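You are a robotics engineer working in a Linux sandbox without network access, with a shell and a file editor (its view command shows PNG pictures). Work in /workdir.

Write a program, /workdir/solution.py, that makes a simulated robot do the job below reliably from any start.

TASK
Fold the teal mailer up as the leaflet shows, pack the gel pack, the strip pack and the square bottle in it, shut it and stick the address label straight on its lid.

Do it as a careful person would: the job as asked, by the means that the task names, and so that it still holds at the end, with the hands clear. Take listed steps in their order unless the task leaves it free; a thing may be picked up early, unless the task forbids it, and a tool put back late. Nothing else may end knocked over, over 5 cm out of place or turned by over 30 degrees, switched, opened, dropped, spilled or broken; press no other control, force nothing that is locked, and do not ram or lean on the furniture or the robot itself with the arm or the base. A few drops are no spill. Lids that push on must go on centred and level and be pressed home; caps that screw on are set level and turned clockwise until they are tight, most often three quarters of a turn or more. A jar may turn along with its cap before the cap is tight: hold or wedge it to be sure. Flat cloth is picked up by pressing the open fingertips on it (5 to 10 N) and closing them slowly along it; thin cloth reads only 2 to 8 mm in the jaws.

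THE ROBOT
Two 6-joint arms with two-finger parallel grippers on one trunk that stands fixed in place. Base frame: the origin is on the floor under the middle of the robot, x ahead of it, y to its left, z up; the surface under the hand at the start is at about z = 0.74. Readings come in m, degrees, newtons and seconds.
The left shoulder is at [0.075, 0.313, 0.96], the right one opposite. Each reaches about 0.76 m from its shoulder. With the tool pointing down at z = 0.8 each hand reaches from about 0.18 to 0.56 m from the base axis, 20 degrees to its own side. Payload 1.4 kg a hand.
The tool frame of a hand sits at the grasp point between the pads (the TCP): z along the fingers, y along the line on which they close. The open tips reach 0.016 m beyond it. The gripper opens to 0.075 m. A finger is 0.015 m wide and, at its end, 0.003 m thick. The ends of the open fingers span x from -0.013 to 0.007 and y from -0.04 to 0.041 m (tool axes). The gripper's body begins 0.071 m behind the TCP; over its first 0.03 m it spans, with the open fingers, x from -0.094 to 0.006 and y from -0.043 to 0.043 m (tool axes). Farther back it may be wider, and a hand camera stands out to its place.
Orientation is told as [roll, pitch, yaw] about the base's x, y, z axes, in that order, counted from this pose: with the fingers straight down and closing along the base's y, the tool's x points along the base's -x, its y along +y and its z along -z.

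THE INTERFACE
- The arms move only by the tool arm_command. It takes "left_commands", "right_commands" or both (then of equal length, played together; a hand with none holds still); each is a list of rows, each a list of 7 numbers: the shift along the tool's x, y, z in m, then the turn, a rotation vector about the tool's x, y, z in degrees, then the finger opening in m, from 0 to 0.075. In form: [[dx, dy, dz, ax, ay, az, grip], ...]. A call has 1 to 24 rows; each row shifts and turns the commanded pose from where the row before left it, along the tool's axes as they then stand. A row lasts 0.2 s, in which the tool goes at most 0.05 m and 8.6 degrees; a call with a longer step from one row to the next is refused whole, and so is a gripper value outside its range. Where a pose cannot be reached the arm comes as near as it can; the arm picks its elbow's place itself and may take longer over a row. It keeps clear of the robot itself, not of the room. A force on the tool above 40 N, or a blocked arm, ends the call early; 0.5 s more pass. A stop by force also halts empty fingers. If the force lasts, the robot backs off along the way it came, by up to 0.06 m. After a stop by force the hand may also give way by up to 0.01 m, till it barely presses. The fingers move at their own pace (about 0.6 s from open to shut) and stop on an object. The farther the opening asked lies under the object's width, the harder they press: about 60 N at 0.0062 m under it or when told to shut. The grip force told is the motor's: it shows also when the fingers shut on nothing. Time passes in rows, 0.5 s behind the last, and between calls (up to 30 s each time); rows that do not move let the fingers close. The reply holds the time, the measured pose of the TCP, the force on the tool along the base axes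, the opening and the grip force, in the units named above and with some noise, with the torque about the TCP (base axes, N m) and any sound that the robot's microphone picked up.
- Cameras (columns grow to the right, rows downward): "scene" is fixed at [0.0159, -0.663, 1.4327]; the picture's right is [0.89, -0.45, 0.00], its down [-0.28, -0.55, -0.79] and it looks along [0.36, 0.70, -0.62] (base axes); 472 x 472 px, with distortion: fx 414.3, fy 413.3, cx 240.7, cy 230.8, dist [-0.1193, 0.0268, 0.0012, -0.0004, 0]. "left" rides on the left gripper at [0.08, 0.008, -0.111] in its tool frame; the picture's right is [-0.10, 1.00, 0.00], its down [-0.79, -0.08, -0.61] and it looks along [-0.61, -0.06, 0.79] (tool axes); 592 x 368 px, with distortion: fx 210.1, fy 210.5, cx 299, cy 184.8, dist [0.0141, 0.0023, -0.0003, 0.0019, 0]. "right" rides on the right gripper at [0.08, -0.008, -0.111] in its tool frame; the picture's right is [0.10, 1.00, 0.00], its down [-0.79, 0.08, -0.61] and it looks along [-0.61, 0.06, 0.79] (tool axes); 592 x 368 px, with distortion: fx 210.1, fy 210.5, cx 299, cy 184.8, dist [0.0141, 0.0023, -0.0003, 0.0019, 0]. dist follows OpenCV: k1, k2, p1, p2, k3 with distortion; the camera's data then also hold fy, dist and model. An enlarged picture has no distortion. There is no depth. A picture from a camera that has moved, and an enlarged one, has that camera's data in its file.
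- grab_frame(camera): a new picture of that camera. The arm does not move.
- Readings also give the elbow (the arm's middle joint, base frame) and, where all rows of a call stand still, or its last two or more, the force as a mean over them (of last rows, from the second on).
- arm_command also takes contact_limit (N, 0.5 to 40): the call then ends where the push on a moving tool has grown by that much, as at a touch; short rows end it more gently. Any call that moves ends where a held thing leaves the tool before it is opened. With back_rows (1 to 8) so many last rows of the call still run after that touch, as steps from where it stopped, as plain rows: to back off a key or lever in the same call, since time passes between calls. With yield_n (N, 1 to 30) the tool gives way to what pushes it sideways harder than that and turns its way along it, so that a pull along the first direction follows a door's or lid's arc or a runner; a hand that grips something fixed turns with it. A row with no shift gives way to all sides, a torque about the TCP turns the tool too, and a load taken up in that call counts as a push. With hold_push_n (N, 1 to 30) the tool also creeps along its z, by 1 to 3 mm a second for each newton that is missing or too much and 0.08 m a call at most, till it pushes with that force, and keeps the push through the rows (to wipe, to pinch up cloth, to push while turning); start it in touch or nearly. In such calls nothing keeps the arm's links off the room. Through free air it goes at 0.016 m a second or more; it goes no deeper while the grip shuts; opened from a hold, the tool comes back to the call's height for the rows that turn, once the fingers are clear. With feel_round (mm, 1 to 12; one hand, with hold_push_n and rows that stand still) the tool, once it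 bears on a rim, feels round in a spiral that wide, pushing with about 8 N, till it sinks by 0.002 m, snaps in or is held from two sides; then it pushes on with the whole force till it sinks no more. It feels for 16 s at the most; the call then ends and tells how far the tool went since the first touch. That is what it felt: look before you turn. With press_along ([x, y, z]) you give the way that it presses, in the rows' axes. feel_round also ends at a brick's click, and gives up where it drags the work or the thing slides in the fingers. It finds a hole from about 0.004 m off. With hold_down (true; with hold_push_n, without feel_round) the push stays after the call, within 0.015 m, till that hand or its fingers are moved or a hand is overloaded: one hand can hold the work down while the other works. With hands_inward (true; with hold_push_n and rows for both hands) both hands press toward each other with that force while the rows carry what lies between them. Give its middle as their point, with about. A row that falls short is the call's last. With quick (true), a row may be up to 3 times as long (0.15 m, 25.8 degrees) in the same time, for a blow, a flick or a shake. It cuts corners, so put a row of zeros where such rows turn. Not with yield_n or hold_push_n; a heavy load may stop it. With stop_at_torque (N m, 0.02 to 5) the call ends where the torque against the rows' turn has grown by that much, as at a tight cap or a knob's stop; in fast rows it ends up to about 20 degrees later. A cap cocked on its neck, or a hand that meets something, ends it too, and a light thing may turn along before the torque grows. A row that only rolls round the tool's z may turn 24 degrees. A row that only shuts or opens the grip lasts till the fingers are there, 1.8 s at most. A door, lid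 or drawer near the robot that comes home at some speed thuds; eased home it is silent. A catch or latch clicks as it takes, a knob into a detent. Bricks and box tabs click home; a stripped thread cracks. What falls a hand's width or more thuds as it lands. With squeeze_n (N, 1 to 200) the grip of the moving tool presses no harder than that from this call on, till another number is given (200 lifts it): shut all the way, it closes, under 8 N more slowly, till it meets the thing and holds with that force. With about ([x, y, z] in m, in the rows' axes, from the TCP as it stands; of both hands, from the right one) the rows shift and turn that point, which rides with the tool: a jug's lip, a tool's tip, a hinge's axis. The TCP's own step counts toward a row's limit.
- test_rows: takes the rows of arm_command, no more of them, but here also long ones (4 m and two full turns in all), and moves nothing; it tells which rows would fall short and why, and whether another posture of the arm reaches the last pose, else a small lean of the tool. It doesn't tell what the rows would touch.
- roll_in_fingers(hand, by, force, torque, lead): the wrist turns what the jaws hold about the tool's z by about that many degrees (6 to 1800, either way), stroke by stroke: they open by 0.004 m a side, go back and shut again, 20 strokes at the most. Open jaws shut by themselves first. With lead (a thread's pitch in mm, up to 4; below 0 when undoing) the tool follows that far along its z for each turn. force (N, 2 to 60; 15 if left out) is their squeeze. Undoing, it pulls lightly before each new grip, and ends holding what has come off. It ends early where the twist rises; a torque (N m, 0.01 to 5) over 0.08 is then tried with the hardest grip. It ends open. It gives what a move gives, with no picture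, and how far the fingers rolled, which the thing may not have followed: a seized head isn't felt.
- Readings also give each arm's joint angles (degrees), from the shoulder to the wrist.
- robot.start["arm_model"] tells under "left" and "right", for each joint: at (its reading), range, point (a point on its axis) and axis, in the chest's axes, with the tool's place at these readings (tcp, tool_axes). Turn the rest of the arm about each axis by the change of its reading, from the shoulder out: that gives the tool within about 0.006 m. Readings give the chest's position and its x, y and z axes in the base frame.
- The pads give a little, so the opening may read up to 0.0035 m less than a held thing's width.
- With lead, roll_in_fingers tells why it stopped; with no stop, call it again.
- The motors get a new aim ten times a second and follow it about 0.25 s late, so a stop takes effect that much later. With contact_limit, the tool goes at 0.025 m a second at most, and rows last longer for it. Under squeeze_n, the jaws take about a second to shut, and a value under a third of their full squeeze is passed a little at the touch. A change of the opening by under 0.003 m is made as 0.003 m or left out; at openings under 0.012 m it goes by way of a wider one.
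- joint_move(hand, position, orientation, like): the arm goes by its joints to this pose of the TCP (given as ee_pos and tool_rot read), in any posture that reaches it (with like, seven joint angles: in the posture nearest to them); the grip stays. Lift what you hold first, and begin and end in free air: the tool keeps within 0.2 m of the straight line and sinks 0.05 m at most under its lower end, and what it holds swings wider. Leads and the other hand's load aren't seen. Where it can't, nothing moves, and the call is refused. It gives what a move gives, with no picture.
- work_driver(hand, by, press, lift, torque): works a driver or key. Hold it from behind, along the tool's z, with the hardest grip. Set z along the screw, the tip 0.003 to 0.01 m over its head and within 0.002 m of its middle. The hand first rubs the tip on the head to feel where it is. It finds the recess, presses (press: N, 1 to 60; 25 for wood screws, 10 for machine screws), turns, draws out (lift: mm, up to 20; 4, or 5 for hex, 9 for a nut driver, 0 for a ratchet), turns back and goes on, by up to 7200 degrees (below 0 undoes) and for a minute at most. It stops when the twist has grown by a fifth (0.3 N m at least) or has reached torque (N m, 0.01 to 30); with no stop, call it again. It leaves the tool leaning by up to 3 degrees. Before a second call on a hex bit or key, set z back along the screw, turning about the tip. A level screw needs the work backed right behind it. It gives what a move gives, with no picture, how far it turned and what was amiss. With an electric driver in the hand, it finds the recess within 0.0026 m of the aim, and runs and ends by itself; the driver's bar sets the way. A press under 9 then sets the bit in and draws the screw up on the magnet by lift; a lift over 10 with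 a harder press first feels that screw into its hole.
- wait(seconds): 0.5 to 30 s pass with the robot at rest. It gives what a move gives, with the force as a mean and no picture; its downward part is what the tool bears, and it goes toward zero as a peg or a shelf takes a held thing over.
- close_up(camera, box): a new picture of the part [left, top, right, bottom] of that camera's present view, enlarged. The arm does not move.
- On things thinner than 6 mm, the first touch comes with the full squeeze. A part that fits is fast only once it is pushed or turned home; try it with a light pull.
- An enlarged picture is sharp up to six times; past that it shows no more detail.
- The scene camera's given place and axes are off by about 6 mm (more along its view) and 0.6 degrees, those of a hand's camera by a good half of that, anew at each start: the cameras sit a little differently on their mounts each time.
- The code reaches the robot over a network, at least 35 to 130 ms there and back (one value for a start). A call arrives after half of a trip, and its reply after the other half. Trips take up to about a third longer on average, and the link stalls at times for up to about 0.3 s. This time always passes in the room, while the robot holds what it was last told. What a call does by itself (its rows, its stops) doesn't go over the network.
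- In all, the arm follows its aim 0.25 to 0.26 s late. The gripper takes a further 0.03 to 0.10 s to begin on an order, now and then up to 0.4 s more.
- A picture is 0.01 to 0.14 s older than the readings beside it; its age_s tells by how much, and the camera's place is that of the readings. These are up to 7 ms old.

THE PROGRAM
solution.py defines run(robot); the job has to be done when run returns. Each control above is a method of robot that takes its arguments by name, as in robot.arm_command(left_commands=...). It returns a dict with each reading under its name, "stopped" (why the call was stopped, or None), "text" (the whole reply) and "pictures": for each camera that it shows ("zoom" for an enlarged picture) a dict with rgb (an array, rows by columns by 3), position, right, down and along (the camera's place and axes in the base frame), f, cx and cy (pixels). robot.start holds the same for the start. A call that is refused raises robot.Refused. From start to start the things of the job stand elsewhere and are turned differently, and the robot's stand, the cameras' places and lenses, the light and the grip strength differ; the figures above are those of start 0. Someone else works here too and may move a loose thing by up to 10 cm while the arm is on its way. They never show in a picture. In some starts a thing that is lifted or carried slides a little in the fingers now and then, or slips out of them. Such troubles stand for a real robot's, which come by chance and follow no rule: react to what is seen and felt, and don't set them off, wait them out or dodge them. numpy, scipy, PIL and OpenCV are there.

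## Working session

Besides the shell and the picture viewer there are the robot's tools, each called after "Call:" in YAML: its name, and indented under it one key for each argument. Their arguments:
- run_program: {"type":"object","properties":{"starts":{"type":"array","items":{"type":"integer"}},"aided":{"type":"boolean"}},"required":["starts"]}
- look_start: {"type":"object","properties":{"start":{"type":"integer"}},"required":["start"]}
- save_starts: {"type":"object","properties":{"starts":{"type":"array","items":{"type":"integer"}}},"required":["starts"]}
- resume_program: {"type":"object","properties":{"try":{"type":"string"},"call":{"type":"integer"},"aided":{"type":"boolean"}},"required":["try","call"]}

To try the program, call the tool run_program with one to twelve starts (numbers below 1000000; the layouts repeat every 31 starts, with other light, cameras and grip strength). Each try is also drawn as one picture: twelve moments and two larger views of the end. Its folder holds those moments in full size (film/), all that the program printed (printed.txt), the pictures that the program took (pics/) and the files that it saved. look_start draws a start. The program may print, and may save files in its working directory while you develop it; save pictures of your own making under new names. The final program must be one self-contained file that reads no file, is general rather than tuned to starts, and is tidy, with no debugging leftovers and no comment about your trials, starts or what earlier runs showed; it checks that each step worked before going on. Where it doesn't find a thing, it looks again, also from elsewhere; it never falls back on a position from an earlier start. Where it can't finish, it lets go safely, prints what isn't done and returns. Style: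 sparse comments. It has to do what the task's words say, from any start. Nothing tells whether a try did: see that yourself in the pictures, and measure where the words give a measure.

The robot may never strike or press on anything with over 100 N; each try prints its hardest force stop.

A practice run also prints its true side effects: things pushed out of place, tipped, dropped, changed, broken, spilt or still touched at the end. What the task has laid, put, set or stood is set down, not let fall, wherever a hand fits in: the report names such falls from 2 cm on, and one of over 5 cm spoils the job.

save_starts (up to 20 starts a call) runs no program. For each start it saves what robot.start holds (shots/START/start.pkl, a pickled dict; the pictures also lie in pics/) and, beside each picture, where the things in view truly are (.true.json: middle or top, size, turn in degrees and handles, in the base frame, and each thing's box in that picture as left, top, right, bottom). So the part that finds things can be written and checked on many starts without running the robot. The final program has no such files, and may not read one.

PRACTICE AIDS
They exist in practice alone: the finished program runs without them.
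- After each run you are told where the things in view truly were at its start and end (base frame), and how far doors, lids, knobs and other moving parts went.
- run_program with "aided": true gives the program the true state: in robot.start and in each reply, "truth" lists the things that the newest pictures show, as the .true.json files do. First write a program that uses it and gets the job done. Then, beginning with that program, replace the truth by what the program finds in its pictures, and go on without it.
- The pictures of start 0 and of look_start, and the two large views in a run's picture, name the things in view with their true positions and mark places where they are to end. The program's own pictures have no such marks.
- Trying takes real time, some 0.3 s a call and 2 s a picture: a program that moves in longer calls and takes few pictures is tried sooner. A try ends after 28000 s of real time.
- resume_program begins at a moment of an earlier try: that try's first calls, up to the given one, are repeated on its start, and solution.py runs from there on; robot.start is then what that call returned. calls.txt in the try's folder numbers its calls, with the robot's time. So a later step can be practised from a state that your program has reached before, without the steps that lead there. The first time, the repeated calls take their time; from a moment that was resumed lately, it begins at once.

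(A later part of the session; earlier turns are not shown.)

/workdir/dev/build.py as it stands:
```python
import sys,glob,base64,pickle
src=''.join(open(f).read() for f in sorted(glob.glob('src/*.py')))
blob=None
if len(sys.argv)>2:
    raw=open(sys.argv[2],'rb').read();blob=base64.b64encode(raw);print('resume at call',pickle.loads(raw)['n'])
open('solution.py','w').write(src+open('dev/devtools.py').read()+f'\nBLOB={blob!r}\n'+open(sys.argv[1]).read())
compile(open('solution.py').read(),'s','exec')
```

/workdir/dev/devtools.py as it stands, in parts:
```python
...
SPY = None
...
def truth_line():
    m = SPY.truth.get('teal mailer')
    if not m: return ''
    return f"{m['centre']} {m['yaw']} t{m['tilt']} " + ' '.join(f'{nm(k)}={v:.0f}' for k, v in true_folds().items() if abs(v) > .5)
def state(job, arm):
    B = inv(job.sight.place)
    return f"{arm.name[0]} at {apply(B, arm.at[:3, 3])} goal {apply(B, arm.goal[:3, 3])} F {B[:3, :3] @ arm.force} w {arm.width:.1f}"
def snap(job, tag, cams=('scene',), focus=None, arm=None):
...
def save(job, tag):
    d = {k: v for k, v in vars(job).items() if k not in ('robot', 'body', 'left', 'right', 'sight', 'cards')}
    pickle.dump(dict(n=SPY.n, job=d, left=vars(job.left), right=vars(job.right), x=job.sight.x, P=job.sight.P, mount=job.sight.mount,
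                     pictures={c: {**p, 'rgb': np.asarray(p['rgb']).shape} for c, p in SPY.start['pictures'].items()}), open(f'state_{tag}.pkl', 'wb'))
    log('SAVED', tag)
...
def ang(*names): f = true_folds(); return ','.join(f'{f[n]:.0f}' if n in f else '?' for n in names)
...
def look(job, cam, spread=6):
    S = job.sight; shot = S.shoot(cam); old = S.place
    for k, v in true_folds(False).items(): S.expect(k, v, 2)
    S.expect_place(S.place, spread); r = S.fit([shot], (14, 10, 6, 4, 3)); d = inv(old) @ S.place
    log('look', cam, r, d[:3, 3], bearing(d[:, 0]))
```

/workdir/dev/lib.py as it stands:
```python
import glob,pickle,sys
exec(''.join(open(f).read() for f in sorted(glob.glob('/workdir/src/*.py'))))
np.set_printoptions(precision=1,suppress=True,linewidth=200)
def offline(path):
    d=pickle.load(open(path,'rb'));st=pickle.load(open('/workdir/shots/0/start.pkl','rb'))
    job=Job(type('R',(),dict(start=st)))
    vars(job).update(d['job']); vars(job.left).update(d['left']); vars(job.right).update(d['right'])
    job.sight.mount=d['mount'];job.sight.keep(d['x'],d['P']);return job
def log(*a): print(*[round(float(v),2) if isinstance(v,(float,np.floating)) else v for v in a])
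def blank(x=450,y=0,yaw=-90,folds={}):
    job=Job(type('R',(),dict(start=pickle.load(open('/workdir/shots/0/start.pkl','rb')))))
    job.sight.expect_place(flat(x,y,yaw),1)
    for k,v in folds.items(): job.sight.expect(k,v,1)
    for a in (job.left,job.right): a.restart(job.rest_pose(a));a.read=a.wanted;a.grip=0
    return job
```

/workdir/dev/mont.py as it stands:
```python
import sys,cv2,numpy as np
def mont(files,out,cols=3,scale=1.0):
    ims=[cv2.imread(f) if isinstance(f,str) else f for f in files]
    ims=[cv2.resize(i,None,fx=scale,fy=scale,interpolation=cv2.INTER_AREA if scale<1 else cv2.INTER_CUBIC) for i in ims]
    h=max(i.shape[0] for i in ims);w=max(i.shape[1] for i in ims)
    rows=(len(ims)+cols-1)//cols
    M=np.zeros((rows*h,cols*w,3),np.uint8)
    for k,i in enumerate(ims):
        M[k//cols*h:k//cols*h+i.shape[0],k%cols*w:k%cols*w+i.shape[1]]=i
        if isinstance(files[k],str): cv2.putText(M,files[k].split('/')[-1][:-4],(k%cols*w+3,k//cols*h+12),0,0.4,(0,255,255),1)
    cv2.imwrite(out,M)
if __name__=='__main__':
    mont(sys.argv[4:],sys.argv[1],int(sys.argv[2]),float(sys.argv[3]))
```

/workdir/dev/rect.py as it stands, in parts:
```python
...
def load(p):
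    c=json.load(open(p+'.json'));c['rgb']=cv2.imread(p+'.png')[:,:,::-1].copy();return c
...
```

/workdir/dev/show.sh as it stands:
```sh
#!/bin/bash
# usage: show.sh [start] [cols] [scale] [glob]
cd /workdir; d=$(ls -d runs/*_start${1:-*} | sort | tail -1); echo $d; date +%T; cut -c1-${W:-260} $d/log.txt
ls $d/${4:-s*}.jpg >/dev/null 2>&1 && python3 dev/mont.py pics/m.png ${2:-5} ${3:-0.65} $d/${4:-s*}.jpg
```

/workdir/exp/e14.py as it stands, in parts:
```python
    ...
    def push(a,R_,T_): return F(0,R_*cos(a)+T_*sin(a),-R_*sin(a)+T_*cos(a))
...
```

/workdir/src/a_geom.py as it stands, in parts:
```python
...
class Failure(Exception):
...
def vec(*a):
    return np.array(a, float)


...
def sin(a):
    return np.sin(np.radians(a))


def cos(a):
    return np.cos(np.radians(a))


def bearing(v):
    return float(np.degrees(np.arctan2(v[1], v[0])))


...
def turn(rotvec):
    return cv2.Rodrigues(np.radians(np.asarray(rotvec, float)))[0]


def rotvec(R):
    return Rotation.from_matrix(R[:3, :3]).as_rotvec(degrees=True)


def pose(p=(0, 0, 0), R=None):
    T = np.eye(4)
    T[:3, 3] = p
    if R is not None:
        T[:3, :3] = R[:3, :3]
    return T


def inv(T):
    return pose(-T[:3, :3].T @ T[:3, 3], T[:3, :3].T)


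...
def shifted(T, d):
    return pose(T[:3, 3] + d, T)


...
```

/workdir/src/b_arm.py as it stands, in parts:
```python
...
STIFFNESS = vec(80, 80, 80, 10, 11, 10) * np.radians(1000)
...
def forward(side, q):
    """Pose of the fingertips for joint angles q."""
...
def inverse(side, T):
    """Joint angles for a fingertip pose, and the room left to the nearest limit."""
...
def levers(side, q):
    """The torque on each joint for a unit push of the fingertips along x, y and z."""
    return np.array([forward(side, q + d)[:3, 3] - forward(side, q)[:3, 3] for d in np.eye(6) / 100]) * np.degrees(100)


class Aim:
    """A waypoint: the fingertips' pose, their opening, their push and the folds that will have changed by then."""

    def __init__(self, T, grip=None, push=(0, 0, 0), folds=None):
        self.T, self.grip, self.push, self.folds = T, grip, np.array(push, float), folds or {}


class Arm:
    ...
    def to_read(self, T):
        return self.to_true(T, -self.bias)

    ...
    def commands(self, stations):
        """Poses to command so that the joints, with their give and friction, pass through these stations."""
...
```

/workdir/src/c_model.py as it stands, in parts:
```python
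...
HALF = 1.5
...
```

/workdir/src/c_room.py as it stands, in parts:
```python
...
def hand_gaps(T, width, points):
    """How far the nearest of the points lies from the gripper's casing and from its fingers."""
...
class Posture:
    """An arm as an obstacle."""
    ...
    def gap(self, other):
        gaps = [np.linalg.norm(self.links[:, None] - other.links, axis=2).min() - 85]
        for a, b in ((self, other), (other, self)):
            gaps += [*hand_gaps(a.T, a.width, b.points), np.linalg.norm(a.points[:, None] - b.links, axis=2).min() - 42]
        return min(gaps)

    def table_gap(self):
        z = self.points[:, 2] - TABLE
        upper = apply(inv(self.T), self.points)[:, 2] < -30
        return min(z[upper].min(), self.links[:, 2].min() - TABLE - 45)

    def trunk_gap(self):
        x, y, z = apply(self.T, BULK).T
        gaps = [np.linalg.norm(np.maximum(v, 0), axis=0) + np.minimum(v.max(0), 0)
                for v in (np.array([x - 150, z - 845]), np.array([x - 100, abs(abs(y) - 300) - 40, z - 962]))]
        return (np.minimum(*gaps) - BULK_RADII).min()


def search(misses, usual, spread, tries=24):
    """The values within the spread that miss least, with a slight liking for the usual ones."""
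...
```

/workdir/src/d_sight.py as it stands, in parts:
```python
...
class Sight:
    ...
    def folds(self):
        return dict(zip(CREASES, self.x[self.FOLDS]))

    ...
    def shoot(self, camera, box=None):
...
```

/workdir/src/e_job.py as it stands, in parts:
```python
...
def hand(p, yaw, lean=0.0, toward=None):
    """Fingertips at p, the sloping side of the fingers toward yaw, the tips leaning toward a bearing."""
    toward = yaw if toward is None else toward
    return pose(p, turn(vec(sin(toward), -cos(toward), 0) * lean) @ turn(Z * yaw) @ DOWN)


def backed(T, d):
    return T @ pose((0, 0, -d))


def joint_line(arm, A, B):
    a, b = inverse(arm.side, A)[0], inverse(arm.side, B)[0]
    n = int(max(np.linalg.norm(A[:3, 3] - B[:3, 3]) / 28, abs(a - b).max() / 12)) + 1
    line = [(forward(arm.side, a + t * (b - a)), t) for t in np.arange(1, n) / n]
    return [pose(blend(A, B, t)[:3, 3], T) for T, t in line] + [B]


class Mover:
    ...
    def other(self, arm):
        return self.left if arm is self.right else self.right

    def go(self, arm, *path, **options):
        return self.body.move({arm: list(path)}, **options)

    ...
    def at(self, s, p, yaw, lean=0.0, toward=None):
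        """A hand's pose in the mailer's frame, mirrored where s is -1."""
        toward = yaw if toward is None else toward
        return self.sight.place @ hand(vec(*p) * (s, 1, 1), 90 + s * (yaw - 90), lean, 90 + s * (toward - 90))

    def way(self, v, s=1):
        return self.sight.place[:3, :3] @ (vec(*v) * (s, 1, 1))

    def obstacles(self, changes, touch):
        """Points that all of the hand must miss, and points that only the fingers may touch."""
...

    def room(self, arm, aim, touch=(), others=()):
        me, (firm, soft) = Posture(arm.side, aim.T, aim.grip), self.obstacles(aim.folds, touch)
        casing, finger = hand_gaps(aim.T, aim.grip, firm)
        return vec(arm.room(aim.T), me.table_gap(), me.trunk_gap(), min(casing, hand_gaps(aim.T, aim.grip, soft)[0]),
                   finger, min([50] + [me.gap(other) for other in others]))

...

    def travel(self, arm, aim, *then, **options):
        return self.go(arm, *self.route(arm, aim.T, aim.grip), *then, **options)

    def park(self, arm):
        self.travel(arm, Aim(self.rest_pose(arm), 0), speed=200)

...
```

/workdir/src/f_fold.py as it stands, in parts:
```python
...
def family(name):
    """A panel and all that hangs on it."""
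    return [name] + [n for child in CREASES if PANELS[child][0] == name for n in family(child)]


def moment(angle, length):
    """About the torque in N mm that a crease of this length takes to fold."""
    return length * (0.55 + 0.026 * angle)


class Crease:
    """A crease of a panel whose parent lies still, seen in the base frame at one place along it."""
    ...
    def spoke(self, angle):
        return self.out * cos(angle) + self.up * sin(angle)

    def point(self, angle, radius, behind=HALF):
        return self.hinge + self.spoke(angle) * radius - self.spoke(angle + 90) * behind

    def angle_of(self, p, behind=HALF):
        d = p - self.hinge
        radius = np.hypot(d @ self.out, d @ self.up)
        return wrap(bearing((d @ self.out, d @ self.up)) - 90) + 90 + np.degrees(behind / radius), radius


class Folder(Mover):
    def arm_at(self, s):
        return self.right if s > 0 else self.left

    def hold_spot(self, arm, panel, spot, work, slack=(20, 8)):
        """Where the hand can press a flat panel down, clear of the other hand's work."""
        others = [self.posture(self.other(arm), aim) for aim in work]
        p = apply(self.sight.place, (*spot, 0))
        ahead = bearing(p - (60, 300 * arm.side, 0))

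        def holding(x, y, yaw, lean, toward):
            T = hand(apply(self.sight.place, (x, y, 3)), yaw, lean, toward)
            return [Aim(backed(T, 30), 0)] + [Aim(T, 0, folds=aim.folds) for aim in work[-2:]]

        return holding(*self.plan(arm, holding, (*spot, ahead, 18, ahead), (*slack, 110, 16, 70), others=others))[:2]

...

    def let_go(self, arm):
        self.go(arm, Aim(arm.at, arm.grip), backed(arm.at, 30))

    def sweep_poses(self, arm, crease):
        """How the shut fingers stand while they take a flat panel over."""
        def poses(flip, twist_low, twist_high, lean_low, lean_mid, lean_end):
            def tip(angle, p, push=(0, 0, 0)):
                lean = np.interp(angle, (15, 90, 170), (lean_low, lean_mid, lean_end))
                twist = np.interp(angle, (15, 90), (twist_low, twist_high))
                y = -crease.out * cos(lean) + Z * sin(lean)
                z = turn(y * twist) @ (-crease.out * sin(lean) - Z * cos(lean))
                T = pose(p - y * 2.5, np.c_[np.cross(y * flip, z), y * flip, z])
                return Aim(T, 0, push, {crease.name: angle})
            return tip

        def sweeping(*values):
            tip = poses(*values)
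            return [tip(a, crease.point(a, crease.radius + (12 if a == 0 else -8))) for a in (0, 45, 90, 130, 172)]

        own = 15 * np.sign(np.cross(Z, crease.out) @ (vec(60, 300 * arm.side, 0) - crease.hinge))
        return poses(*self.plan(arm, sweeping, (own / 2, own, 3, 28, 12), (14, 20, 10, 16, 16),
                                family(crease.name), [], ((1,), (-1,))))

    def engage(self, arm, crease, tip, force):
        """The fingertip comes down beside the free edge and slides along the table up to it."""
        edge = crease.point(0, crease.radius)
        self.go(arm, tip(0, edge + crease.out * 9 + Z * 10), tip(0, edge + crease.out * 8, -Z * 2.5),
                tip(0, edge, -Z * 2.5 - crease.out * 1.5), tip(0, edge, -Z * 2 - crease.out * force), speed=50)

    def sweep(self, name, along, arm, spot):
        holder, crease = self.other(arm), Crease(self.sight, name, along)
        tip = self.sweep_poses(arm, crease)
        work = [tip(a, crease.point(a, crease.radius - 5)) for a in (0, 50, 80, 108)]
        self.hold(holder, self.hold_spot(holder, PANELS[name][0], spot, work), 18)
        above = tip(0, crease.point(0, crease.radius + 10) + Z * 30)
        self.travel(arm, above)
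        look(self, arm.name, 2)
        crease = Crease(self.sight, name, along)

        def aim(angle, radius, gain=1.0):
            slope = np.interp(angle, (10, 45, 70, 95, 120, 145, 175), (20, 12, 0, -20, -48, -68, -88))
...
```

```bash
cd /workdir; cat > /tmp/t.py <<'E'
exec(open('dev/lib.py').read())
import re
D=pickle.load(open('runs/034_start6/data.pkl','rb'))
def parts(a,b):
    out=[np.linalg.norm(a.links[:,None]-b.links,axis=2).min()-85]
    for a,b in ((a,b),(b,a)): out+=[*hand_gaps(a.T,a.width,b.points),np.linalg.norm(a.points[:,None]-b.links,axis=2).min()-42]
    return np.round(out)
for Lr,Ls,A,T,t in D:
    m=re.search(r'row 2: the arm would meet the other arm; short by ([\d.]+) m and ([\d.]+)',t)
    if m and 'row 1' not in t:
        d=float(m[1])*1000
        S=shifted(T,(0,-d,0));a,b=Posture(-1,S,0),Posture(1,Lr,0)
        if a.gap(b)>-2: print(parts(a,b),d)
job=offline('runs/030_start6/state_cal.pkl')
class Stop(Exception):pass
def move(paths,**k):
    for arm,path in paths.items():
        for aim in path:
            aim=aim if isinstance(aim,Aim) else Aim(aim)
            T=arm.to_read(aim.T);arm.sent=arm.commands([(T,0,aim.push)])[0][0];arm.wanted=arm.read=T;arm.grip=0
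            if arm is job.right:
                me=Posture(-1,arm.sent,0);print(parts(me,Posture(1,job.left.sent,0)),parts(me,Posture(1,job.left.read,0)))
    if arm is job.right: raise Stop
job.body.move=move
try: job.sweep('front',25,job.right,(10,0))
except Stop: pass
print((job.left.sent-job.left.read)[:3,3],rotvec(job.left.sent@inv(job.left.read)))
E
python3 /tmp/t.py
```

```text
[85. 27. 37. 85. 37. 25. 38.] 140.0
[54.  5. 20. 57.  4. 15. 41.] 116.0
[54. 11. 30. 65. 11. 23. 48.] 45.0
[60. 17. 26. 40. 21. 38. 77.] 86.0
[55.  7. 23. 56.  9.  4. 26.] 71.0
[64.  2. 13. 68.  6.  5. 45.] 89.0
[62.  8.  7. 71.  9. -1. 22.] 78.0
plan sweeping [-1.  8. 15.  3. 28. 12.] [43. 43. 70. 50. 50. 50.]
plan holding [ 15.   5. -54.  22. -81.] [ 36.  40. 194.  17.  10.   1.]
[262.  50.  50. 180.  50.  50. 295.] [233.  50.  50. 165.  50.  50. 254.]
[233.  50.  50. 156.  50.  50. 267.] [206.  50.  50. 147.  50.  50. 227.]
[203.  50.  50. 132.  50.  50. 239.] [178.  50.  50. 126.  50.  50. 200.]
[174.  50.  50. 106.  50.  50. 211.] [152.  50.  50. 104.  50.  50. 174.]
[145.  50.  50.  79.  50.  50. 185.] [125.  50.  75.  79.  50.  50. 148.]
[116.  50.  82.  55.  50.  50. 160.] [101.  50.  56.  57.  50.  50. 126.]
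[ 88.  50.  63.  35.  54.  50. 137.] [ 78.  50.  46.  44.  48.  50. 107.]
[ 61.  32.  33.  22.  38.  50. 114.] [60. 37. 40. 42. 29. 50. 89.]
[38. 27. 31. 14. 22. 50. 92.] [44. 27. 22. 44. 30. 50. 71.]
[19. 30. 31. 18. 30. 50. 72.] [29. 13.  9. 28. 16. 50. 61.]
[-42.3  47.4 -73.9] [10.8  7.8 -0.1]
```

```bash
cd /workdir; python3 - <<'E'
import re
p='src/b_arm.py';s=open(p).read()
s=s.replace('''class Aim:''','''def bent(side, T, push):
    """The pose to command so that the fingertips push like this at T."""
    q = inverse(side, T)[0]
    return forward(side, q + levers(side, q) @ push / STIFFNESS)


class Aim:''')
open(p,'w').write(s)
p='src/c_room.py';s=open(p).read()
s=s.replace("axis=2).min() - 85]","axis=2).min() - 100]").replace("axis=2).min() - 42]","axis=2).min() - 52]")
open(p,'w').write(s)
p='src/e_job.py';s=open(p).read()
a=s.index('    def room(self, arm, aim');b=s.index('    def travel(')
s=s[:a]+'''    def postures(self, arm, aim=None):
        """Where the arm is and, if it pushes, where it is commanded to be."""
        aim = aim or Aim(arm.goal, arm.grip, arm.push)
        poses = [aim.T] + ([bent(arm.side, aim.T, aim.push)] if np.linalg.norm(aim.push) > 3 else [])
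        return [Posture(arm.side, T, aim.grip) for T in poses]

    def room(self, scenes, touch=()):
        """The room of each hand in each scene (arm -> aim); an arm that is left out stays where it is."""
        present, found = {arm: self.postures(arm) for arm in (self.left, self.right)}, []
        for scene in scenes:
            placed = {**present, **{arm: self.postures(arm, aim) for arm, aim in scene.items()}}
            apart = min(a.gap(b) for a in placed[self.left] for b in placed[self.right])
            firm, soft = self.obstacles({k: v for aim in scene.values() for k, v in aim.folds.items()}, touch)
            for arm, aim in scene.items():
                me = placed[arm][0]
                casing, finger = hand_gaps(aim.T, aim.grip, firm)
                found.append((min(arm.room(p.T) for p in placed[arm]), me.table_gap(),
                              min(p.trunk_gap() for p in placed[arm]),
                              min(casing, hand_gaps(aim.T, aim.grip, soft)[0]), finger, apart))
        return np.array(found)

    def wants(self, scenes, touch=()):
        """How far the scenes fall short of the room wanted."""
        flips = 0
        for arm in (self.left, self.right):
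            joints = [inverse(arm.side, scene[arm].T)[0][5] for scene in scenes if arm in scene]
            flips += (abs(np.diff(joints)) > 170).sum()
        return np.r_[np.maximum(0, 1 - self.room(scenes, touch) / self.ROOM).ravel(), 10.0 * flips]

    def plan(self, make, usual, spread, touch=(), choices=((),)):
        """Values near the usual ones, after one of the choices, for which the scenes from make have room."""
        def cost(choice, values):
            return np.square(self.wants(make(*choice, *values), touch)).sum()

        found = []
        for choice in sorted(choices, key=lambda choice: cost(choice, usual)):
            values = search(lambda values: self.wants(make(*choice, *values), touch), usual, spread)
            found.append((cost(choice, values), (*choice, *values)))
            if found[-1][0] < 0.3:
                break
        best = min(found)[1]
        least = self.room(make(*best), touch).min(0)
        log('plan', make.__name__, np.round(best), least.round())
        if (least < (0, -2, -5, -4, -4, 0)).any():
            raise Failure('the hands have no room')
        return best

    def route(self, arm, T, grip):
        """A clear way from where the hand is to T."""
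        A, best = arm.goal, (np.inf, None)
        for rise, out in [(0, 0)] + [(r, o) for o in (0, 70, 150) for r in (30, 70, 120, 180, 240)]:
            tops = [pose((*E[:2, 3], max(E[2, 3], min(A[2, 3], T[2, 3]) + rise)), E) for E in (A, T)]
            tops = [shifted(E, (-out / 3, out * arm.side, 0)) for E in tops] if rise else []
            stops = [A, *tops, T]
            aims = [Aim(E, grip) for P, Q in zip(stops, stops[1:]) for E in joint_line(arm, P, Q)]
            cost = (rise + out) / 500 + 3 * np.square(self.wants([{arm: aim} for aim in aims])[:-7]).sum()
            if cost < best[0]:
                best = cost, aims
            if best[0] < 0.3 + rise / 500:
                break
        if best[0] > 2:
            log('route', arm.name, best[0], self.room([{arm: aim} for aim in best[1]]).min(0).round())
        return best[1]

'''+s[b:]
open(p,'w').write(s)
p='src/f_fold.py';s=open(p).read()
a=s.index('    def hold_spot(')
s=s[:a]+'''    def let_go(self, arm):
        self.go(arm, Aim(arm.at, arm.grip), backed(arm.at, 30))

    def sweeper(self, crease, flip, twist_low, twist_high, lean_low, lean_mid, lean_end):
        """How the shut fingers stand while they take a flat panel over."""
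        def tip(angle, p, push=(0, 0, 0)):
            lean = np.interp(angle, (15, 90, 170), (lean_low, lean_mid, lean_end))
            twist = np.interp(angle, (15, 90), (twist_low, twist_high))
            y = -crease.out * cos(lean) + Z * sin(lean)
            z = turn(y * twist) @ (-crease.out * sin(lean) - Z * cos(lean))
            T = pose(p - y * 2.5, np.c_[np.cross(y * flip, z), y * flip, z])
            return Aim(T, 0, push, {crease.name: angle})
        return tip

    def plan_sweep(self, name, arm, along, depth):
        """The poses of the hand that takes a panel over and of the one that holds its parent down."""
        holder, crease = self.other(arm), Crease(self.sight, name, along)
        side = np.cross(Z, crease.out)
        own = np.sign(side @ (vec(0, 600 * arm.side, 0)))
        spot = crease.hinge - crease.out * depth + Z * HALF
        ahead = bearing(spot - (60, 300 * holder.side, 0))

        def holding(aside, deeper, yaw, lean, toward):
            return Aim(hand(spot + side * aside - crease.out * deeper, yaw, lean, toward), 0, -Z * self.HOLD)

        def sweeping(*values):
            tip, hold = self.sweeper(crease, *values[:6]), holding(*values[6:])
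            both = [{arm: tip(a, crease.point(a, crease.radius + (12 if a == 0 else -8)), crease.push(a)), holder: hold}
                    for a in (0, 50, 85, 108)]
            both.append({arm: both[-1][arm], holder: Aim(backed(hold.T, 40), 0)})
            return both + [{arm: tip(a, crease.point(a, crease.radius - 8), crease.push(a))} for a in (135, 172)]

        values = self.plan(sweeping, (own * 8, own * 15, 3, 28, 12, -own * 12, 0, ahead, 20, ahead),
                           (14, 20, 10, 16, 16, 18, 10, 110, 15, 70), family(name), ((1,), (-1,)))
        return values[:6], holding(*values[6:])

    def engage(self, arm, crease, tip, force):
        """The fingertip comes down beside the free edge and slides along the table up to it."""
        edge = crease.point(0, crease.radius)
        self.go(arm, tip(0, edge + crease.out * 9 + Z * 10), tip(0, edge + crease.out * 8, -Z * 2.5),
                tip(0, edge, -Z * 2.5 - crease.out * 1.5), tip(0, edge, -Z * 2 - crease.out * force), speed=50)

    def sweep(self, name, arm, along, depth):
        holder = self.other(arm)
        values, hold = self.plan_sweep(name, arm, along, depth)
        self.travel(holder, Aim(backed(hold.T, 30), 0), Aim(hold.T, 0), hold)
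        crease = Crease(self.sight, name, along)
        self.travel(arm, self.sweeper(crease, *values)(0, crease.point(0, crease.radius + 10) + Z * 30))
        look(self, arm.name, 2)
        crease = Crease(self.sight, name, along)
        tip = self.sweeper(crease, *values)

        def aim(angle, radius):
            return tip(angle, crease.point(angle, radius), crease.push(angle))

        self.engage(arm, crease, tip, 5)
        log('engaged', state(self, arm))
        for a in (10, 20, 30):
            self.go(arm, aim(a, crease.radius), speed=50)
            log(a, ang(name), *crease.angle_of(arm.at[:3, 3], 3), state(self, arm))
        self.go(arm, Aim(shifted(arm.at, crease.out * 12), 0), speed=80)
        log('rest', ang(name))
        self.engage(arm, crease, tip, 4)
        log('engaged', ang(name), state(self, arm))
        for a in (25, 45, 65, 85, 108, 125, 145, 165, 180):
            self.go(arm, aim(a, crease.radius - np.interp(a, (25, 85), (3, 8))), speed=70)
            log(a, ang(name), *crease.angle_of(arm.at[:3, 3], 3), state(self, arm), truth_line()[:32])
            if a == 108:
                snap(self, 'mid')
                self.let_go(holder)
                self.park(holder)
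                log('free', ang(name), truth_line()[:32])
        snap(self, 'flat')
        self.go(arm, Aim(arm.at, 0), *[tip(a, crease.point(a, crease.radius - 8)) for a in (140, 110, 80, 60)])
        self.go(arm, backed(arm.goal, 40))
        log('rest', truth_line())


class Job(Folder):
    pass
'''
s=s.replace('''class Folder(Mover):
''','''class Folder(Mover):
    HOLD = 16

''')
s=s.replace('''    def angle_of(''','''    def push(self, angle):
        """A push near the free edge that holds the panel at this angle and keeps the blank on the table."""
        slope = np.interp(angle, (10, 45, 70, 95, 120, 145, 175), (20, 12, 0, -20, -48, -68, -88))
        force = moment(angle, self.length) / (self.radius - 6) / sin(angle + slope)
        return min(20, force) * self.spoke(180 - slope)

    def angle_of(''')
open(p,'w').write(s)
E
cat > /tmp/t.py <<'E'
exec(open('dev/lib.py').read())
import time
for x,y,yaw in ((430,-59,-93),(400,0,-90),(450,0,-60),(450,0,-120),(430,0,-30),(430,0,0)):
    job=blank(x,y,yaw);t=time.time()
    for arm,al in ((job.right,28),(job.left,-28)):
        try: job.plan_sweep('front',arm,al,66)
        except Failure as e: print('fail')
    print(x,y,yaw,round(time.time()-t,1))
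E
python3 /tmp/t.py
```

```text
plan sweeping [  1.  22.  33.  -7.  32.   1. -21.   3. -15.  28. -84.] [-2. 10. 65. 19. 50. 19.]
fail
plan sweeping [  1. -18. -20.   4.  38.  11.  19.   4.  28.  28.  88.] [51. 34. 60. 12. 50. 19.]
430 -59 -93 27.1
plan sweeping [  1.  22.  35.  -7.  44.  11. -18.  -0. -20.  21. -85.] [-11.   2.  39.  18.  50.  18.]
fail
plan sweeping [  1.  -8. -19.   3.  33.  15.  21.   2.  51.  28. 104.] [41. 34. 31. 20. 50. 19.]
400 0 -90 21.4
plan sweeping [  1.   8.  24.   3.  26.  12. -21.  -0. -24.  28. -59.] [ 32.  22. 132.  12.  50.  19.]
plan sweeping [  1. -12. -35.  10.  44.  19.  30.  10. -60.  29. 111.] [30. 11. 64.  4. 50. 12.]
450 0 -60 23.8
plan sweeping [ -1.  19.  24.  11.  34.  18. -23.   5. -19.  13. -75.] [ 32.  36.  74.  25.  50. -18.]
fail
plan sweeping [ -1.  -8. -25.   3.  26.  11.  20.   0.  26.  28.  61.] [ 32.  20. 139.  13.  50.  19.]
450 0 -120 19.5
plan sweeping [  1.   8.  21.   3.  33.  14. -17.   1. -13.  25. -47.] [ 29.  27. 108.  24.  50.  18.]
plan sweeping [  1. -22. -35.  -1.  30.  26.  30.   2. -52.  16. 111.] [ 34.  31.  33.  -4.  50. -10.]
fail
430 0 -30 23.5
plan sweeping [  1.   0.   1.   3.  36.  19.  -1.   4.  -2.  26. -62.] [ 38.  35. 130.  50.  50.  20.]
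plan sweeping [ -1. -10.  -0.  -5.  15.  28. -17.   1. 119.  35.  19.] [ -8.  25.  49.   8.  50. -44.]
fail
430 0 0 20.8
```

```bash
cd /workdir; cat > exp/e23.py <<'E'
def experiment(job):
    job.sweep('front',job.left,-28,66)
    job.park(job.left);snap(job,'end');save(job,'front')
E
python3 dev/build.py exp/e23.py runs/030_start6/state_cal.pkl
```

```text
resume at call 24
```

Call:
resume_program:
  try: "030_start6"
  call: 24
  aided: true

```text
start 6: the program ran to its end; ended at 79 s after 27 calls; force stops 0; side effects: none; picture: runs/035_start6/film.png
truly, at the start (base frame, m): teal mailer middle [0.43, -0.059, 0.741], turned -93.0 degrees; gel pack middle [0.517, 0.254, 0.748], turned 119.0 degrees; teal mailer inside top [0.434, -0.059, 0.743], turned -93.0 degrees; strip pack middle [0.413, 0.264, 0.748], turned 61.0 degrees; square bottle middle [0.606, 0.359, 0.755], turned 9.0 degrees; address label middle [0.503, -0.371, 0.815], turned -95.0 degrees; teal mailer right front ear middle [0.343, -0.173, 0.741], turned to -0.0 degrees (shut 90.0, open 0.0); teal mailer front wall middle [0.348, -0.055, 0.741], turned to -0.0 degrees (shut 90.0, open 0.0); teal mailer right outer wall middle [0.424, -0.186, 0.741], turned to -0.0 degrees (shut 90.0, open 0.0); teal mailer right wall top middle [0.422, -0.218, 0.741], turned to 0.0 degrees (shut 90.0, open 0.0); teal mailer right inner wall middle [0.421, -0.25, 0.741], turned to 0.0 degrees (shut 90.0, open 0.0); teal mailer left front ear middle [0.354, 0.064, 0.741], turned to -0.0 degrees (shut 90.0, open 0.0); teal mailer right back ear middle [0.506, -0.181, 0.741], turned to 0.0 degrees (shut 90.0, open 0.0); teal mailer back wall middle [0.513, -0.063, 0.741], turned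 to -0.0 degrees (shut 90.0, open 0.0); teal mailer left outer wall middle [0.436, 0.069, 0.741], turned to -0.0 degrees (shut 90.0, open 0.0); teal mailer left wall top middle [0.438, 0.101, 0.741], turned to 0.0 degrees (shut 90.0, open 0.0)
truly, at the end (base frame, m): teal mailer middle [0.437, -0.059, 0.741], turned -95.0 degrees; gel pack middle [0.517, 0.254, 0.748], turned 119.0 degrees; teal mailer inside top [0.441, -0.059, 0.743], turned -95.0 degrees; strip pack middle [0.413, 0.264, 0.748], turned 61.0 degrees; square bottle middle [0.606, 0.359, 0.755], turned 9.0 degrees; address label middle [0.503, -0.371, 0.815], turned -95.0 degrees; teal mailer right front ear middle [0.346, -0.17, 0.742], turned to 0.0 degrees (shut 90.0, open 0.0); teal mailer right inner wall middle [0.422, -0.25, 0.742], turned to -0.0 degrees (shut 90.0, open 0.0); teal mailer right wall top middle [0.424, -0.218, 0.742], turned to -0.0 degrees (shut 90.0, open 0.0); teal mailer right outer wall middle [0.427, -0.186, 0.742], turned to 0.0 degrees (shut 90.0, open 0.0); teal mailer left inner wall middle [0.453, 0.132, 0.742], turned to -0.0 degrees (shut 90.0, open 0.0); teal mailer left front ear middle [0.366, 0.066, 0.742], turned to 0.0 degrees (shut 90.0, open 0.0); label feeder middle [0.54, -0.374, 0.777], turned -95.0 degrees; teal mailer right back ear middle [0.509, -0.184, 0.742], turned to 0.0 degrees (shut 90.0, open 0.0); teal mailer front wall middle [0.355, -0.052, 0.742], turned to 0.0 degrees (shut 90.0, open 0.0); teal mailer left wall top middle [0.451, 0.101, 0.742], turned to -0.0 degrees (shut 90.0, open 0.0)
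truly, parts that move: teal mailer right front ear turns from 90 (shut) to 0 (open) degrees: -0 at the start, -0 to -0 on the way, 0 at the end; teal mailer front wall turns from 90 (shut) to 0 (open) degrees: -0 at the start, -0 to 9.9 on the way, 0 at the end; teal mailer right outer wall turns from 90 (shut) to 0 (open) degrees: -0 at the start, -0 to -0 on the way, 0 at the end; teal mailer right wall top turns from 90 (shut) to 0 (open) degrees: 0 at the start, 0 to 0 on the way, -0 at the end; teal mailer right inner wall turns from 90 (shut) to 0 (open) degrees: 0 at the start, 0 to 0 on the way, -0 at the end; teal mailer left front ear turns from 90 (shut) to 0 (open) degrees: -0 at the start, -0 to -0 on the way, 0 at the end; teal mailer right back ear turns from 90 (shut) to 0 (open) degrees: 0 at the start, 0 to 0 on the way, 0 at the end; teal mailer back wall turns from 90 (shut) to 0 (open) degrees: -0 at the start, -0 to -0 on the way, 0 at the end
```

```bash
cd /workdir; dev/show.sh 6 3 0.8
```

```text
runs/035_start6
21:10:26
[1] plan sweeping [  1. -10. -19.   8.  43.  15.  24.   8.  38.  24.  85.] [47. 37. 61. 18. 50. 18.]
[4] look left 0.66 [ 1.7 -1.3 -0. ] 0.26
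[5] engaged l at [ -32.9 -110.1   -3.6] goal [ -28.  -113.8   -0.3] F [-0.3  3.6 -0.2] w 0.0
[6] 10 10 9.54 54.54 l at [ -32.7 -108.2    7.6] goal [ -28.  -113.2    9.6] F [0.4 3.2 6.1] w 0.0
[7] 20 0 61.95 41.59 l at [-18.1 -76.2  36.7] goal [ -28.  -110.8   19.3] F [-0.4  0.4  1.6] w 0.0
[8] 30 0 78.29 50.36 l at [-18.6 -67.1  50.1] goal [ -28.  -106.8   28.2] F [-0.2 -0.7  2.1] w 0.0
[9] rest 0
[10] engaged 0 l at [ -31.3 -107.4   -1.8] goal [ -28.  -113.8   -0.3] F [ 0.1  2.5 -1.1] w 0.0
[11] 25 -0 72.49 43.87 l at [-17.8 -70.   42.3] goal [ -28.  -106.3   22.6] F [0.2 1.3 1. ] w 0.0 [0.435, -0.058, 0.741] -95.0 t0 
[12] 45 -0 96.65 65.01 l at [-20.2 -49.5  66.4] goal [-28.  -94.6  36.7] F [-0.3 -1.3  2.9] w 0.0 [0.435, -0.058, 0.741] -95.0 t0 
[13] 65 -0 104.91 77.82 l at [-26.9 -36.9  77.4] goal [-28.  -79.   45.8] F [-0.5 -1.6  2.2] w 0.0 [0.435, -0.058, 0.741] -95.0 t0 
[14] 85 -0 111.55 76.07 l at [-35.7 -28.9  73.3] goal [-28.  -61.7  48.9] F [-0.2  0.1  0. ] w 0.0 [0.435, -0.058, 0.741] -95.0 t0 
[15] 108 -0 130.32 55.38 l at [-49.6 -20.5  45.6] goal [-28.  -42.2  47.4] F [ 0.3  1.3 -2.2] w 0.0 [0.435, -0.058, 0.741] -95.0 t0 
[16] mid [0.435, -0.058, 0.741] -95.0 t0  | 
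[18] free -0 [0.435, -0.058, 0.742] -95.0 t0 
[19] 125 -0 160.99 30.0 l at [-61.1 -26.7  14.1] goal [-28.  -29.1  41.5] F [ 0.1  0.4 -1.4] w 0.0 [0.435, -0.058, 0.742] -95.0 t0 
[20] 145 0 185.29 22.62 l at [-59.6 -31.4   2.4] goal [-28.  -16.8  30. ] F [  0.7   3.3 -10. ] w 0.0 [0.437, -0.059, 0.741] -95.0 t0 
[21] 165 0 190.57 21.92 l at [-59.6 -32.1   0.5] goal [-28.   -9.2  15. ] F [  2.1   3.9 -20.6] w 0.0 [0.437, -0.059, 0.741] -95.0 t0 
[22] 180 0 193.41 21.11 l at [-59.5 -33.   -0.4] goal [-28.   -7.1   2.3] F [  3.1   4.3 -27.9] w 0.0 [0.437, -0.059, 0.741] -95.0 t0 
[23] flat [0.437, -0.059, 0.741] -95.0 t0  | 
[25] rest [0.437, -0.059, 0.741] -95.0 t0 
[27] end [0.437, -0.059, 0.741] -95.0 t0  | 
[27] SAVED front
[27] real 52.65 cpu 5.68
```

```bash
cd /workdir; sed -n 1,75p dev/old_f_fold.py; cat > exp/e25.py <<'E'
def experiment(job):
    R,L=job.right,job.left
    T=job.at(1,(0,0,2),90,10)
    job.travel(R,Aim(backed(T,30),0),Aim(T,0),Aim(T,0,-Z*20))
    for s in (1,-1):
      for f in (0,3,6,9,12,15,18):
        job.go(R,Aim(T,0,-Z*20+job.way(X)*f*s),speed=50)
        job.sight.shoot('right');m=SPY.truth['teal mailer']
        log(f*s,state(job,R),m['centre'],m['yaw'],SPY.last['right_force'])
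    job.let_go(R)
E
python3 dev/build.py exp/e25.py runs/030_start6/state_cal.pkl
```

```text
# ---------------------------------------------------------------- folding

def family(name):
    """A panel and all that hangs on it."""
    return [name] + [n for child in CREASES if PANELS[child][0] == name for n in family(child)]


class Job(Mover):
    def arm_at(self, s):
        return self.right if s > 0 else self.left

    def hold_spot(self, arm, spot, work=(), slack=(25, 12), lean=35, wide=0, yielding={}):
        """Where the hand can press the floor down, clear of the other hand's work."""
        s, worker = -arm.side, self.other(arm)

        def holding(x, y, yaw, lean, toward):
            T = self.at(s, (x * s, y, 3), yaw, lean, yaw if wide else toward)
            return [Aim(backed(T, 25), wide, folds=yielding)] + [Aim(T, wide, folds={**aim.folds, **yielding})
                                                                 for aim in work[::2]]

        others = [self.posture(worker, aim) for aim in work]
        usual = (*spot, 160 if wide else 110, lean, 175)
        return holding(*self.plan(arm, holding, usual, (*slack, 70, 25, 60), others=others))[:2]

    def hold(self, arm, spot, force=16):
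        above, on = spot
        self.travel(arm, above, on, Aim(on.T, on.grip, -Z * force))

    def let_go(self, arm):
        self.go(arm, Aim(arm.at, arm.grip), backed(arm.at, 25))

    def scoop_path(self, name, radius, y, s):
        """The fingertip pushes on the free edge of a flat panel and lifts it by friction."""
        hinge = abs(PANELS[name][1][0])

        def scooping(lean, toward, yaw):
            def tip(x, z, *push):
                T = self.at(s, (x, y, z), yaw, lean, toward)
                return Aim(T, 0, self.way(push or (0, 0, 0), s))
            end = hinge + radius
            return [tip(end + 13, 40), tip(end + 12, 14), tip(end + 9, 0, 0, 0, -1.5), tip(end + 3, 0, -2, 0, -1)] + [
                tip(hinge + 3 + radius * cos(a), radius * sin(a), -7 * cos(a), 0, -7 * sin(a) - 0.3)
                for a in (0, 8, 16, 24, 32, 40)]

        return scooping(*self.plan(self.arm_at(s), scooping, (8, 45, 90), (25, 50, 15)))

    def scoop(self, arm, path, s):
        self.travel(arm, path[0], path[1])
        self.sight.expect_place(self.sight.place, 2)
        self.go(arm, *path[2:5], speed=40)
        for aim in path[5:]:
            self.go(arm, aim, speed=30)
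        self.go(arm, shifted(arm.at, self.way((4, 0, 4), s)), path[0])

    def crank_path(self, wall, s, flip=1):
        """The fingers take a raised ear and, turning it like a handle, fold the wall right over."""
        ear, t = (wall + ' ear', s), 1 if wall == 'back' else -1
        start, rest = self.sight.place, self.sight.folds[wall]
        knots = (rest, 50, 95, 155)

        def cranking(twist, bend, bend_half, bend_end, pitch_half, pitch_end, yaw_half, yaw_end, dx, dy):
            z, y = turn(Z * twist * s * t) @ (-s * X), s * flip * Z
            held = pose(vec(s * 111, t * 84, HALF), np.c_[np.cross(y, z), y, z])

            def grip(angle):
                def along(*values):
                    return np.interp(angle, knots, values)
                folds = {wall: angle, ear: along(bend, bend_half, 3, bend_end)}
                place = about(apply(start, (100 * s, 0, 0)), Z * along(0, yaw_half / 2, yaw_half, yaw_end)) @ start
                place = shifted(place, along(0, 0.5, 1, 1) * vec(dx, dy, 0))
                place = place @ about(-54 * t * Y, X * t * along(0, pitch_half / 4, pitch_half, pitch_end))
                return Aim(place @ frames(folds)[ear] @ held, 0, folds={**folds, 'place': place})

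            G = grip(rest).T
            up, ahead = G[:3, 1] * np.sign(G[2, 1]), unit(G[:3, 2] * (1, 1, 0))
resume at call 24
```

Call:
resume_program:
  try: "030_start6"
  call: 24
  aided: true

```text
start 6: the program ran to its end; ended at 57 s after 31 calls; force stops 0; side effects: none; picture: runs/036_start6/film.png
truly, at the start (base frame, m): teal mailer middle [0.43, -0.059, 0.741], turned -93.0 degrees; gel pack middle [0.517, 0.254, 0.748], turned 119.0 degrees; teal mailer inside top [0.434, -0.059, 0.743], turned -93.0 degrees; strip pack middle [0.413, 0.264, 0.748], turned 61.0 degrees; square bottle middle [0.606, 0.359, 0.755], turned 9.0 degrees; address label middle [0.503, -0.371, 0.815], turned -95.0 degrees; teal mailer right front ear middle [0.343, -0.173, 0.741], turned to -0.0 degrees (shut 90.0, open 0.0); teal mailer front wall middle [0.348, -0.055, 0.741], turned to -0.0 degrees (shut 90.0, open 0.0); teal mailer right outer wall middle [0.424, -0.186, 0.741], turned to -0.0 degrees (shut 90.0, open 0.0); teal mailer right wall top middle [0.422, -0.218, 0.741], turned to 0.0 degrees (shut 90.0, open 0.0); teal mailer right inner wall middle [0.421, -0.25, 0.741], turned to 0.0 degrees (shut 90.0, open 0.0); teal mailer left front ear middle [0.354, 0.064, 0.741], turned to -0.0 degrees (shut 90.0, open 0.0); teal mailer right back ear middle [0.506, -0.181, 0.741], turned to 0.0 degrees (shut 90.0, open 0.0); teal mailer back wall middle [0.513, -0.063, 0.741], turned to -0.0 degrees (shut 90.0, open 0.0); teal mailer left outer wall middle [0.436, 0.069, 0.741], turned to -0.0 degrees (shut 90.0, open 0.0); teal mailer left wall top middle [0.438, 0.101, 0.741], turned to 0.0 degrees (shut 90.0, open 0.0)
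truly, at the end (base frame, m): teal mailer middle [0.435, 0.004, 0.741], turned -95.0 degrees; gel pack middle [0.517, 0.254, 0.748], turned 119.0 degrees; teal mailer inside top [0.439, 0.004, 0.743], turned -95.0 degrees; strip pack middle [0.414, 0.272, 0.748], turned 60.0 degrees; square bottle middle [0.606, 0.359, 0.755], turned 9.0 degrees; address label middle [0.503, -0.371, 0.815], turned -95.0 degrees; teal mailer front wall middle [0.352, 0.012, 0.742], turned to 0.1 degrees (shut 90.0, open 0.0); teal mailer back wall middle [0.518, -0.003, 0.741], turned to -0.0 degrees (shut 90.0, open 0.0); teal mailer left outer wall middle [0.446, 0.132, 0.742], turned to 0.0 degrees (shut 90.0, open 0.0); teal mailer left front ear middle [0.364, 0.13, 0.742], turned to 0.1 degrees (shut 90.0, open 0.0); teal mailer left back ear middle [0.526, 0.116, 0.742], turned to 0.1 degrees (shut 90.0, open 0.0); teal mailer right outer wall middle [0.424, -0.123, 0.742], turned to 0.0 degrees (shut 90.0, open 0.0); teal mailer left wall top middle [0.448, 0.164, 0.742], turned to -0.0 degrees (shut 90.0, open 0.0); teal mailer right front ear middle [0.343, -0.107, 0.742], turned to 0.1 degrees (shut 90.0, open 0.0); teal mailer right back ear middle [0.506, -0.121, 0.742], turned to 0.3 degrees (shut 90.0, open 0.0); teal mailer right wall top middle [0.421, -0.155, 0.742], turned to -0.0 degrees (shut 90.0, open 0.0)
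truly, parts that move: teal mailer right front ear turns from 90 (shut) to 0 (open) degrees: -0 at the start, -0 to 0.1 on the way, 0.1 at the end; teal mailer front wall turns from 90 (shut) to 0 (open) degrees: -0 at the start, -0 to 0.1 on the way, 0.1 at the end; teal mailer right outer wall turns from 90 (shut) to 0 (open) degrees: -0 at the start, -0 to 0.1 on the way, 0 at the end; teal mailer right wall top turns from 90 (shut) to 0 (open) degrees: 0 at the start, 0 to 0 on the way, -0 at the end; teal mailer right inner wall turns from 90 (shut) to 0 (open) degrees: 0 at the start, 0 to 0 on the way, 0 at the end; teal mailer left front ear turns from 90 (shut) to 0 (open) degrees: -0 at the start, -0 to 0.1 on the way, 0.1 at the end; teal mailer right back ear turns from 90 (shut) to 0 (open) degrees: 0 at the start, 0 to 0.3 on the way, 0.3 at the end; teal mailer back wall turns from 90 (shut) to 0 (open) degrees: -0 at the start, -0 to -0 on the way, -0 at the end
```

```bash
cd /workdir; dev/show.sh 6 3 0.8
```

```text
runs/036_start6
21:12:38
[4] 0 r at [ 1.1 -0.6  0.9] goal [0. 0. 2.] F [ -0.3   0.  -19.6] w 0.0 [0.43, -0.059, 0.741] -93.0 [1.1, 0.4, 19.1]
[6] 3 r at [2.8 0.2 0.8] goal [0. 0. 2.] F [  2.6  -0.1 -18.8] w 0.0 [0.43, -0.059, 0.741] -93.0 [0.9, 3.0, 18.5]
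[8] 6 r at [ 5.2 -2.4  0.2] goal [0. 0. 2.] F [  5.5  -0.1 -18.4] w 0.0 [0.43, -0.059, 0.741] -93.0 [0.2, 5.5, 18.8]
[10] 9 r at [ 7.9 -0.8  0.7] goal [0. 0. 2.] F [  7.7  -0.1 -18.5] w 0.0 [0.43, -0.06, 0.741] -93.0 [-1.0, 6.4, 16.8]
[12] 12 r at [19.4 -2.6 -0.5] goal [0. 0. 2.] F [  9.4  -0.8 -19.4] w 0.0 [0.429, -0.068, 0.741] -93.0 [-0.2, 8.2, 19.6]
[14] 15 r at [45.7 -5.4  0.1] goal [0. 0. 2.] F [  9.7  -2.  -19.5] w 0.0 [0.426, -0.09, 0.741] -92.0 [2.4, 9.5, 23.0]
[16] 18 r at [ 82.7 -14.8   0.7] goal [0. 0. 2.] F [  9.   -3.3 -18.5] w 0.0 [0.416, -0.122, 0.741] -91.0 [4.0, 6.9, 14.6]
[18] 0 r at [ 78.8 -15.9   0.7] goal [0. 0. 2.] F [ -8.9  -2.2 -19.7] w 0.0 [0.414, -0.126, 0.741] -91.0 [0.6, -8.8, 20.9]
[20] -3 r at [ 68.5 -16.7   0.9] goal [0. 0. 2.] F [-10.7  -1.7 -20.8] w 0.0 [0.413, -0.119, 0.741] -91.0 [-0.7, -7.8, 20.8]
[22] -6 r at [ 46.4 -17.5   0.8] goal [0. 0. 2.] F [-11.3  -0.6 -21.4] w 0.0 [0.414, -0.1, 0.741] -92.0 [0.1, -8.5, 17.9]
[24] -9 r at [ 15.4 -15.5   1.2] goal [0. 0. 2.] F [-11.    0.5 -20.1] w 0.0 [0.417, -0.07, 0.741] -93.0 [-2.1, -10.4, 18.9]
[26] -12 r at [-31.5  -5.2   2.3] goal [0. 0. 2.] F [ -8.4   1.4 -16.3] w 0.0 [0.427, -0.034, 0.741] -94.0 [-2.6, -6.0, 12.3]
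[28] -15 r at [-64.5   2.9   3.4] goal [0. 0. 2.] F [ -5.6   0.5 -11.3] w 0.0 [0.434, -0.008, 0.741] -94.0 [-1.1, -3.5, 6.9]
[30] -18 r at [-90.6   3.9   4.1] goal [0. 0. 2.] F [-3.5 -0.  -6.8] w 0.0 [0.435, 0.004, 0.741] -95.0 [-0.7, -3.5, 6.1]
[31] real 50.15 cpu 1.16
```

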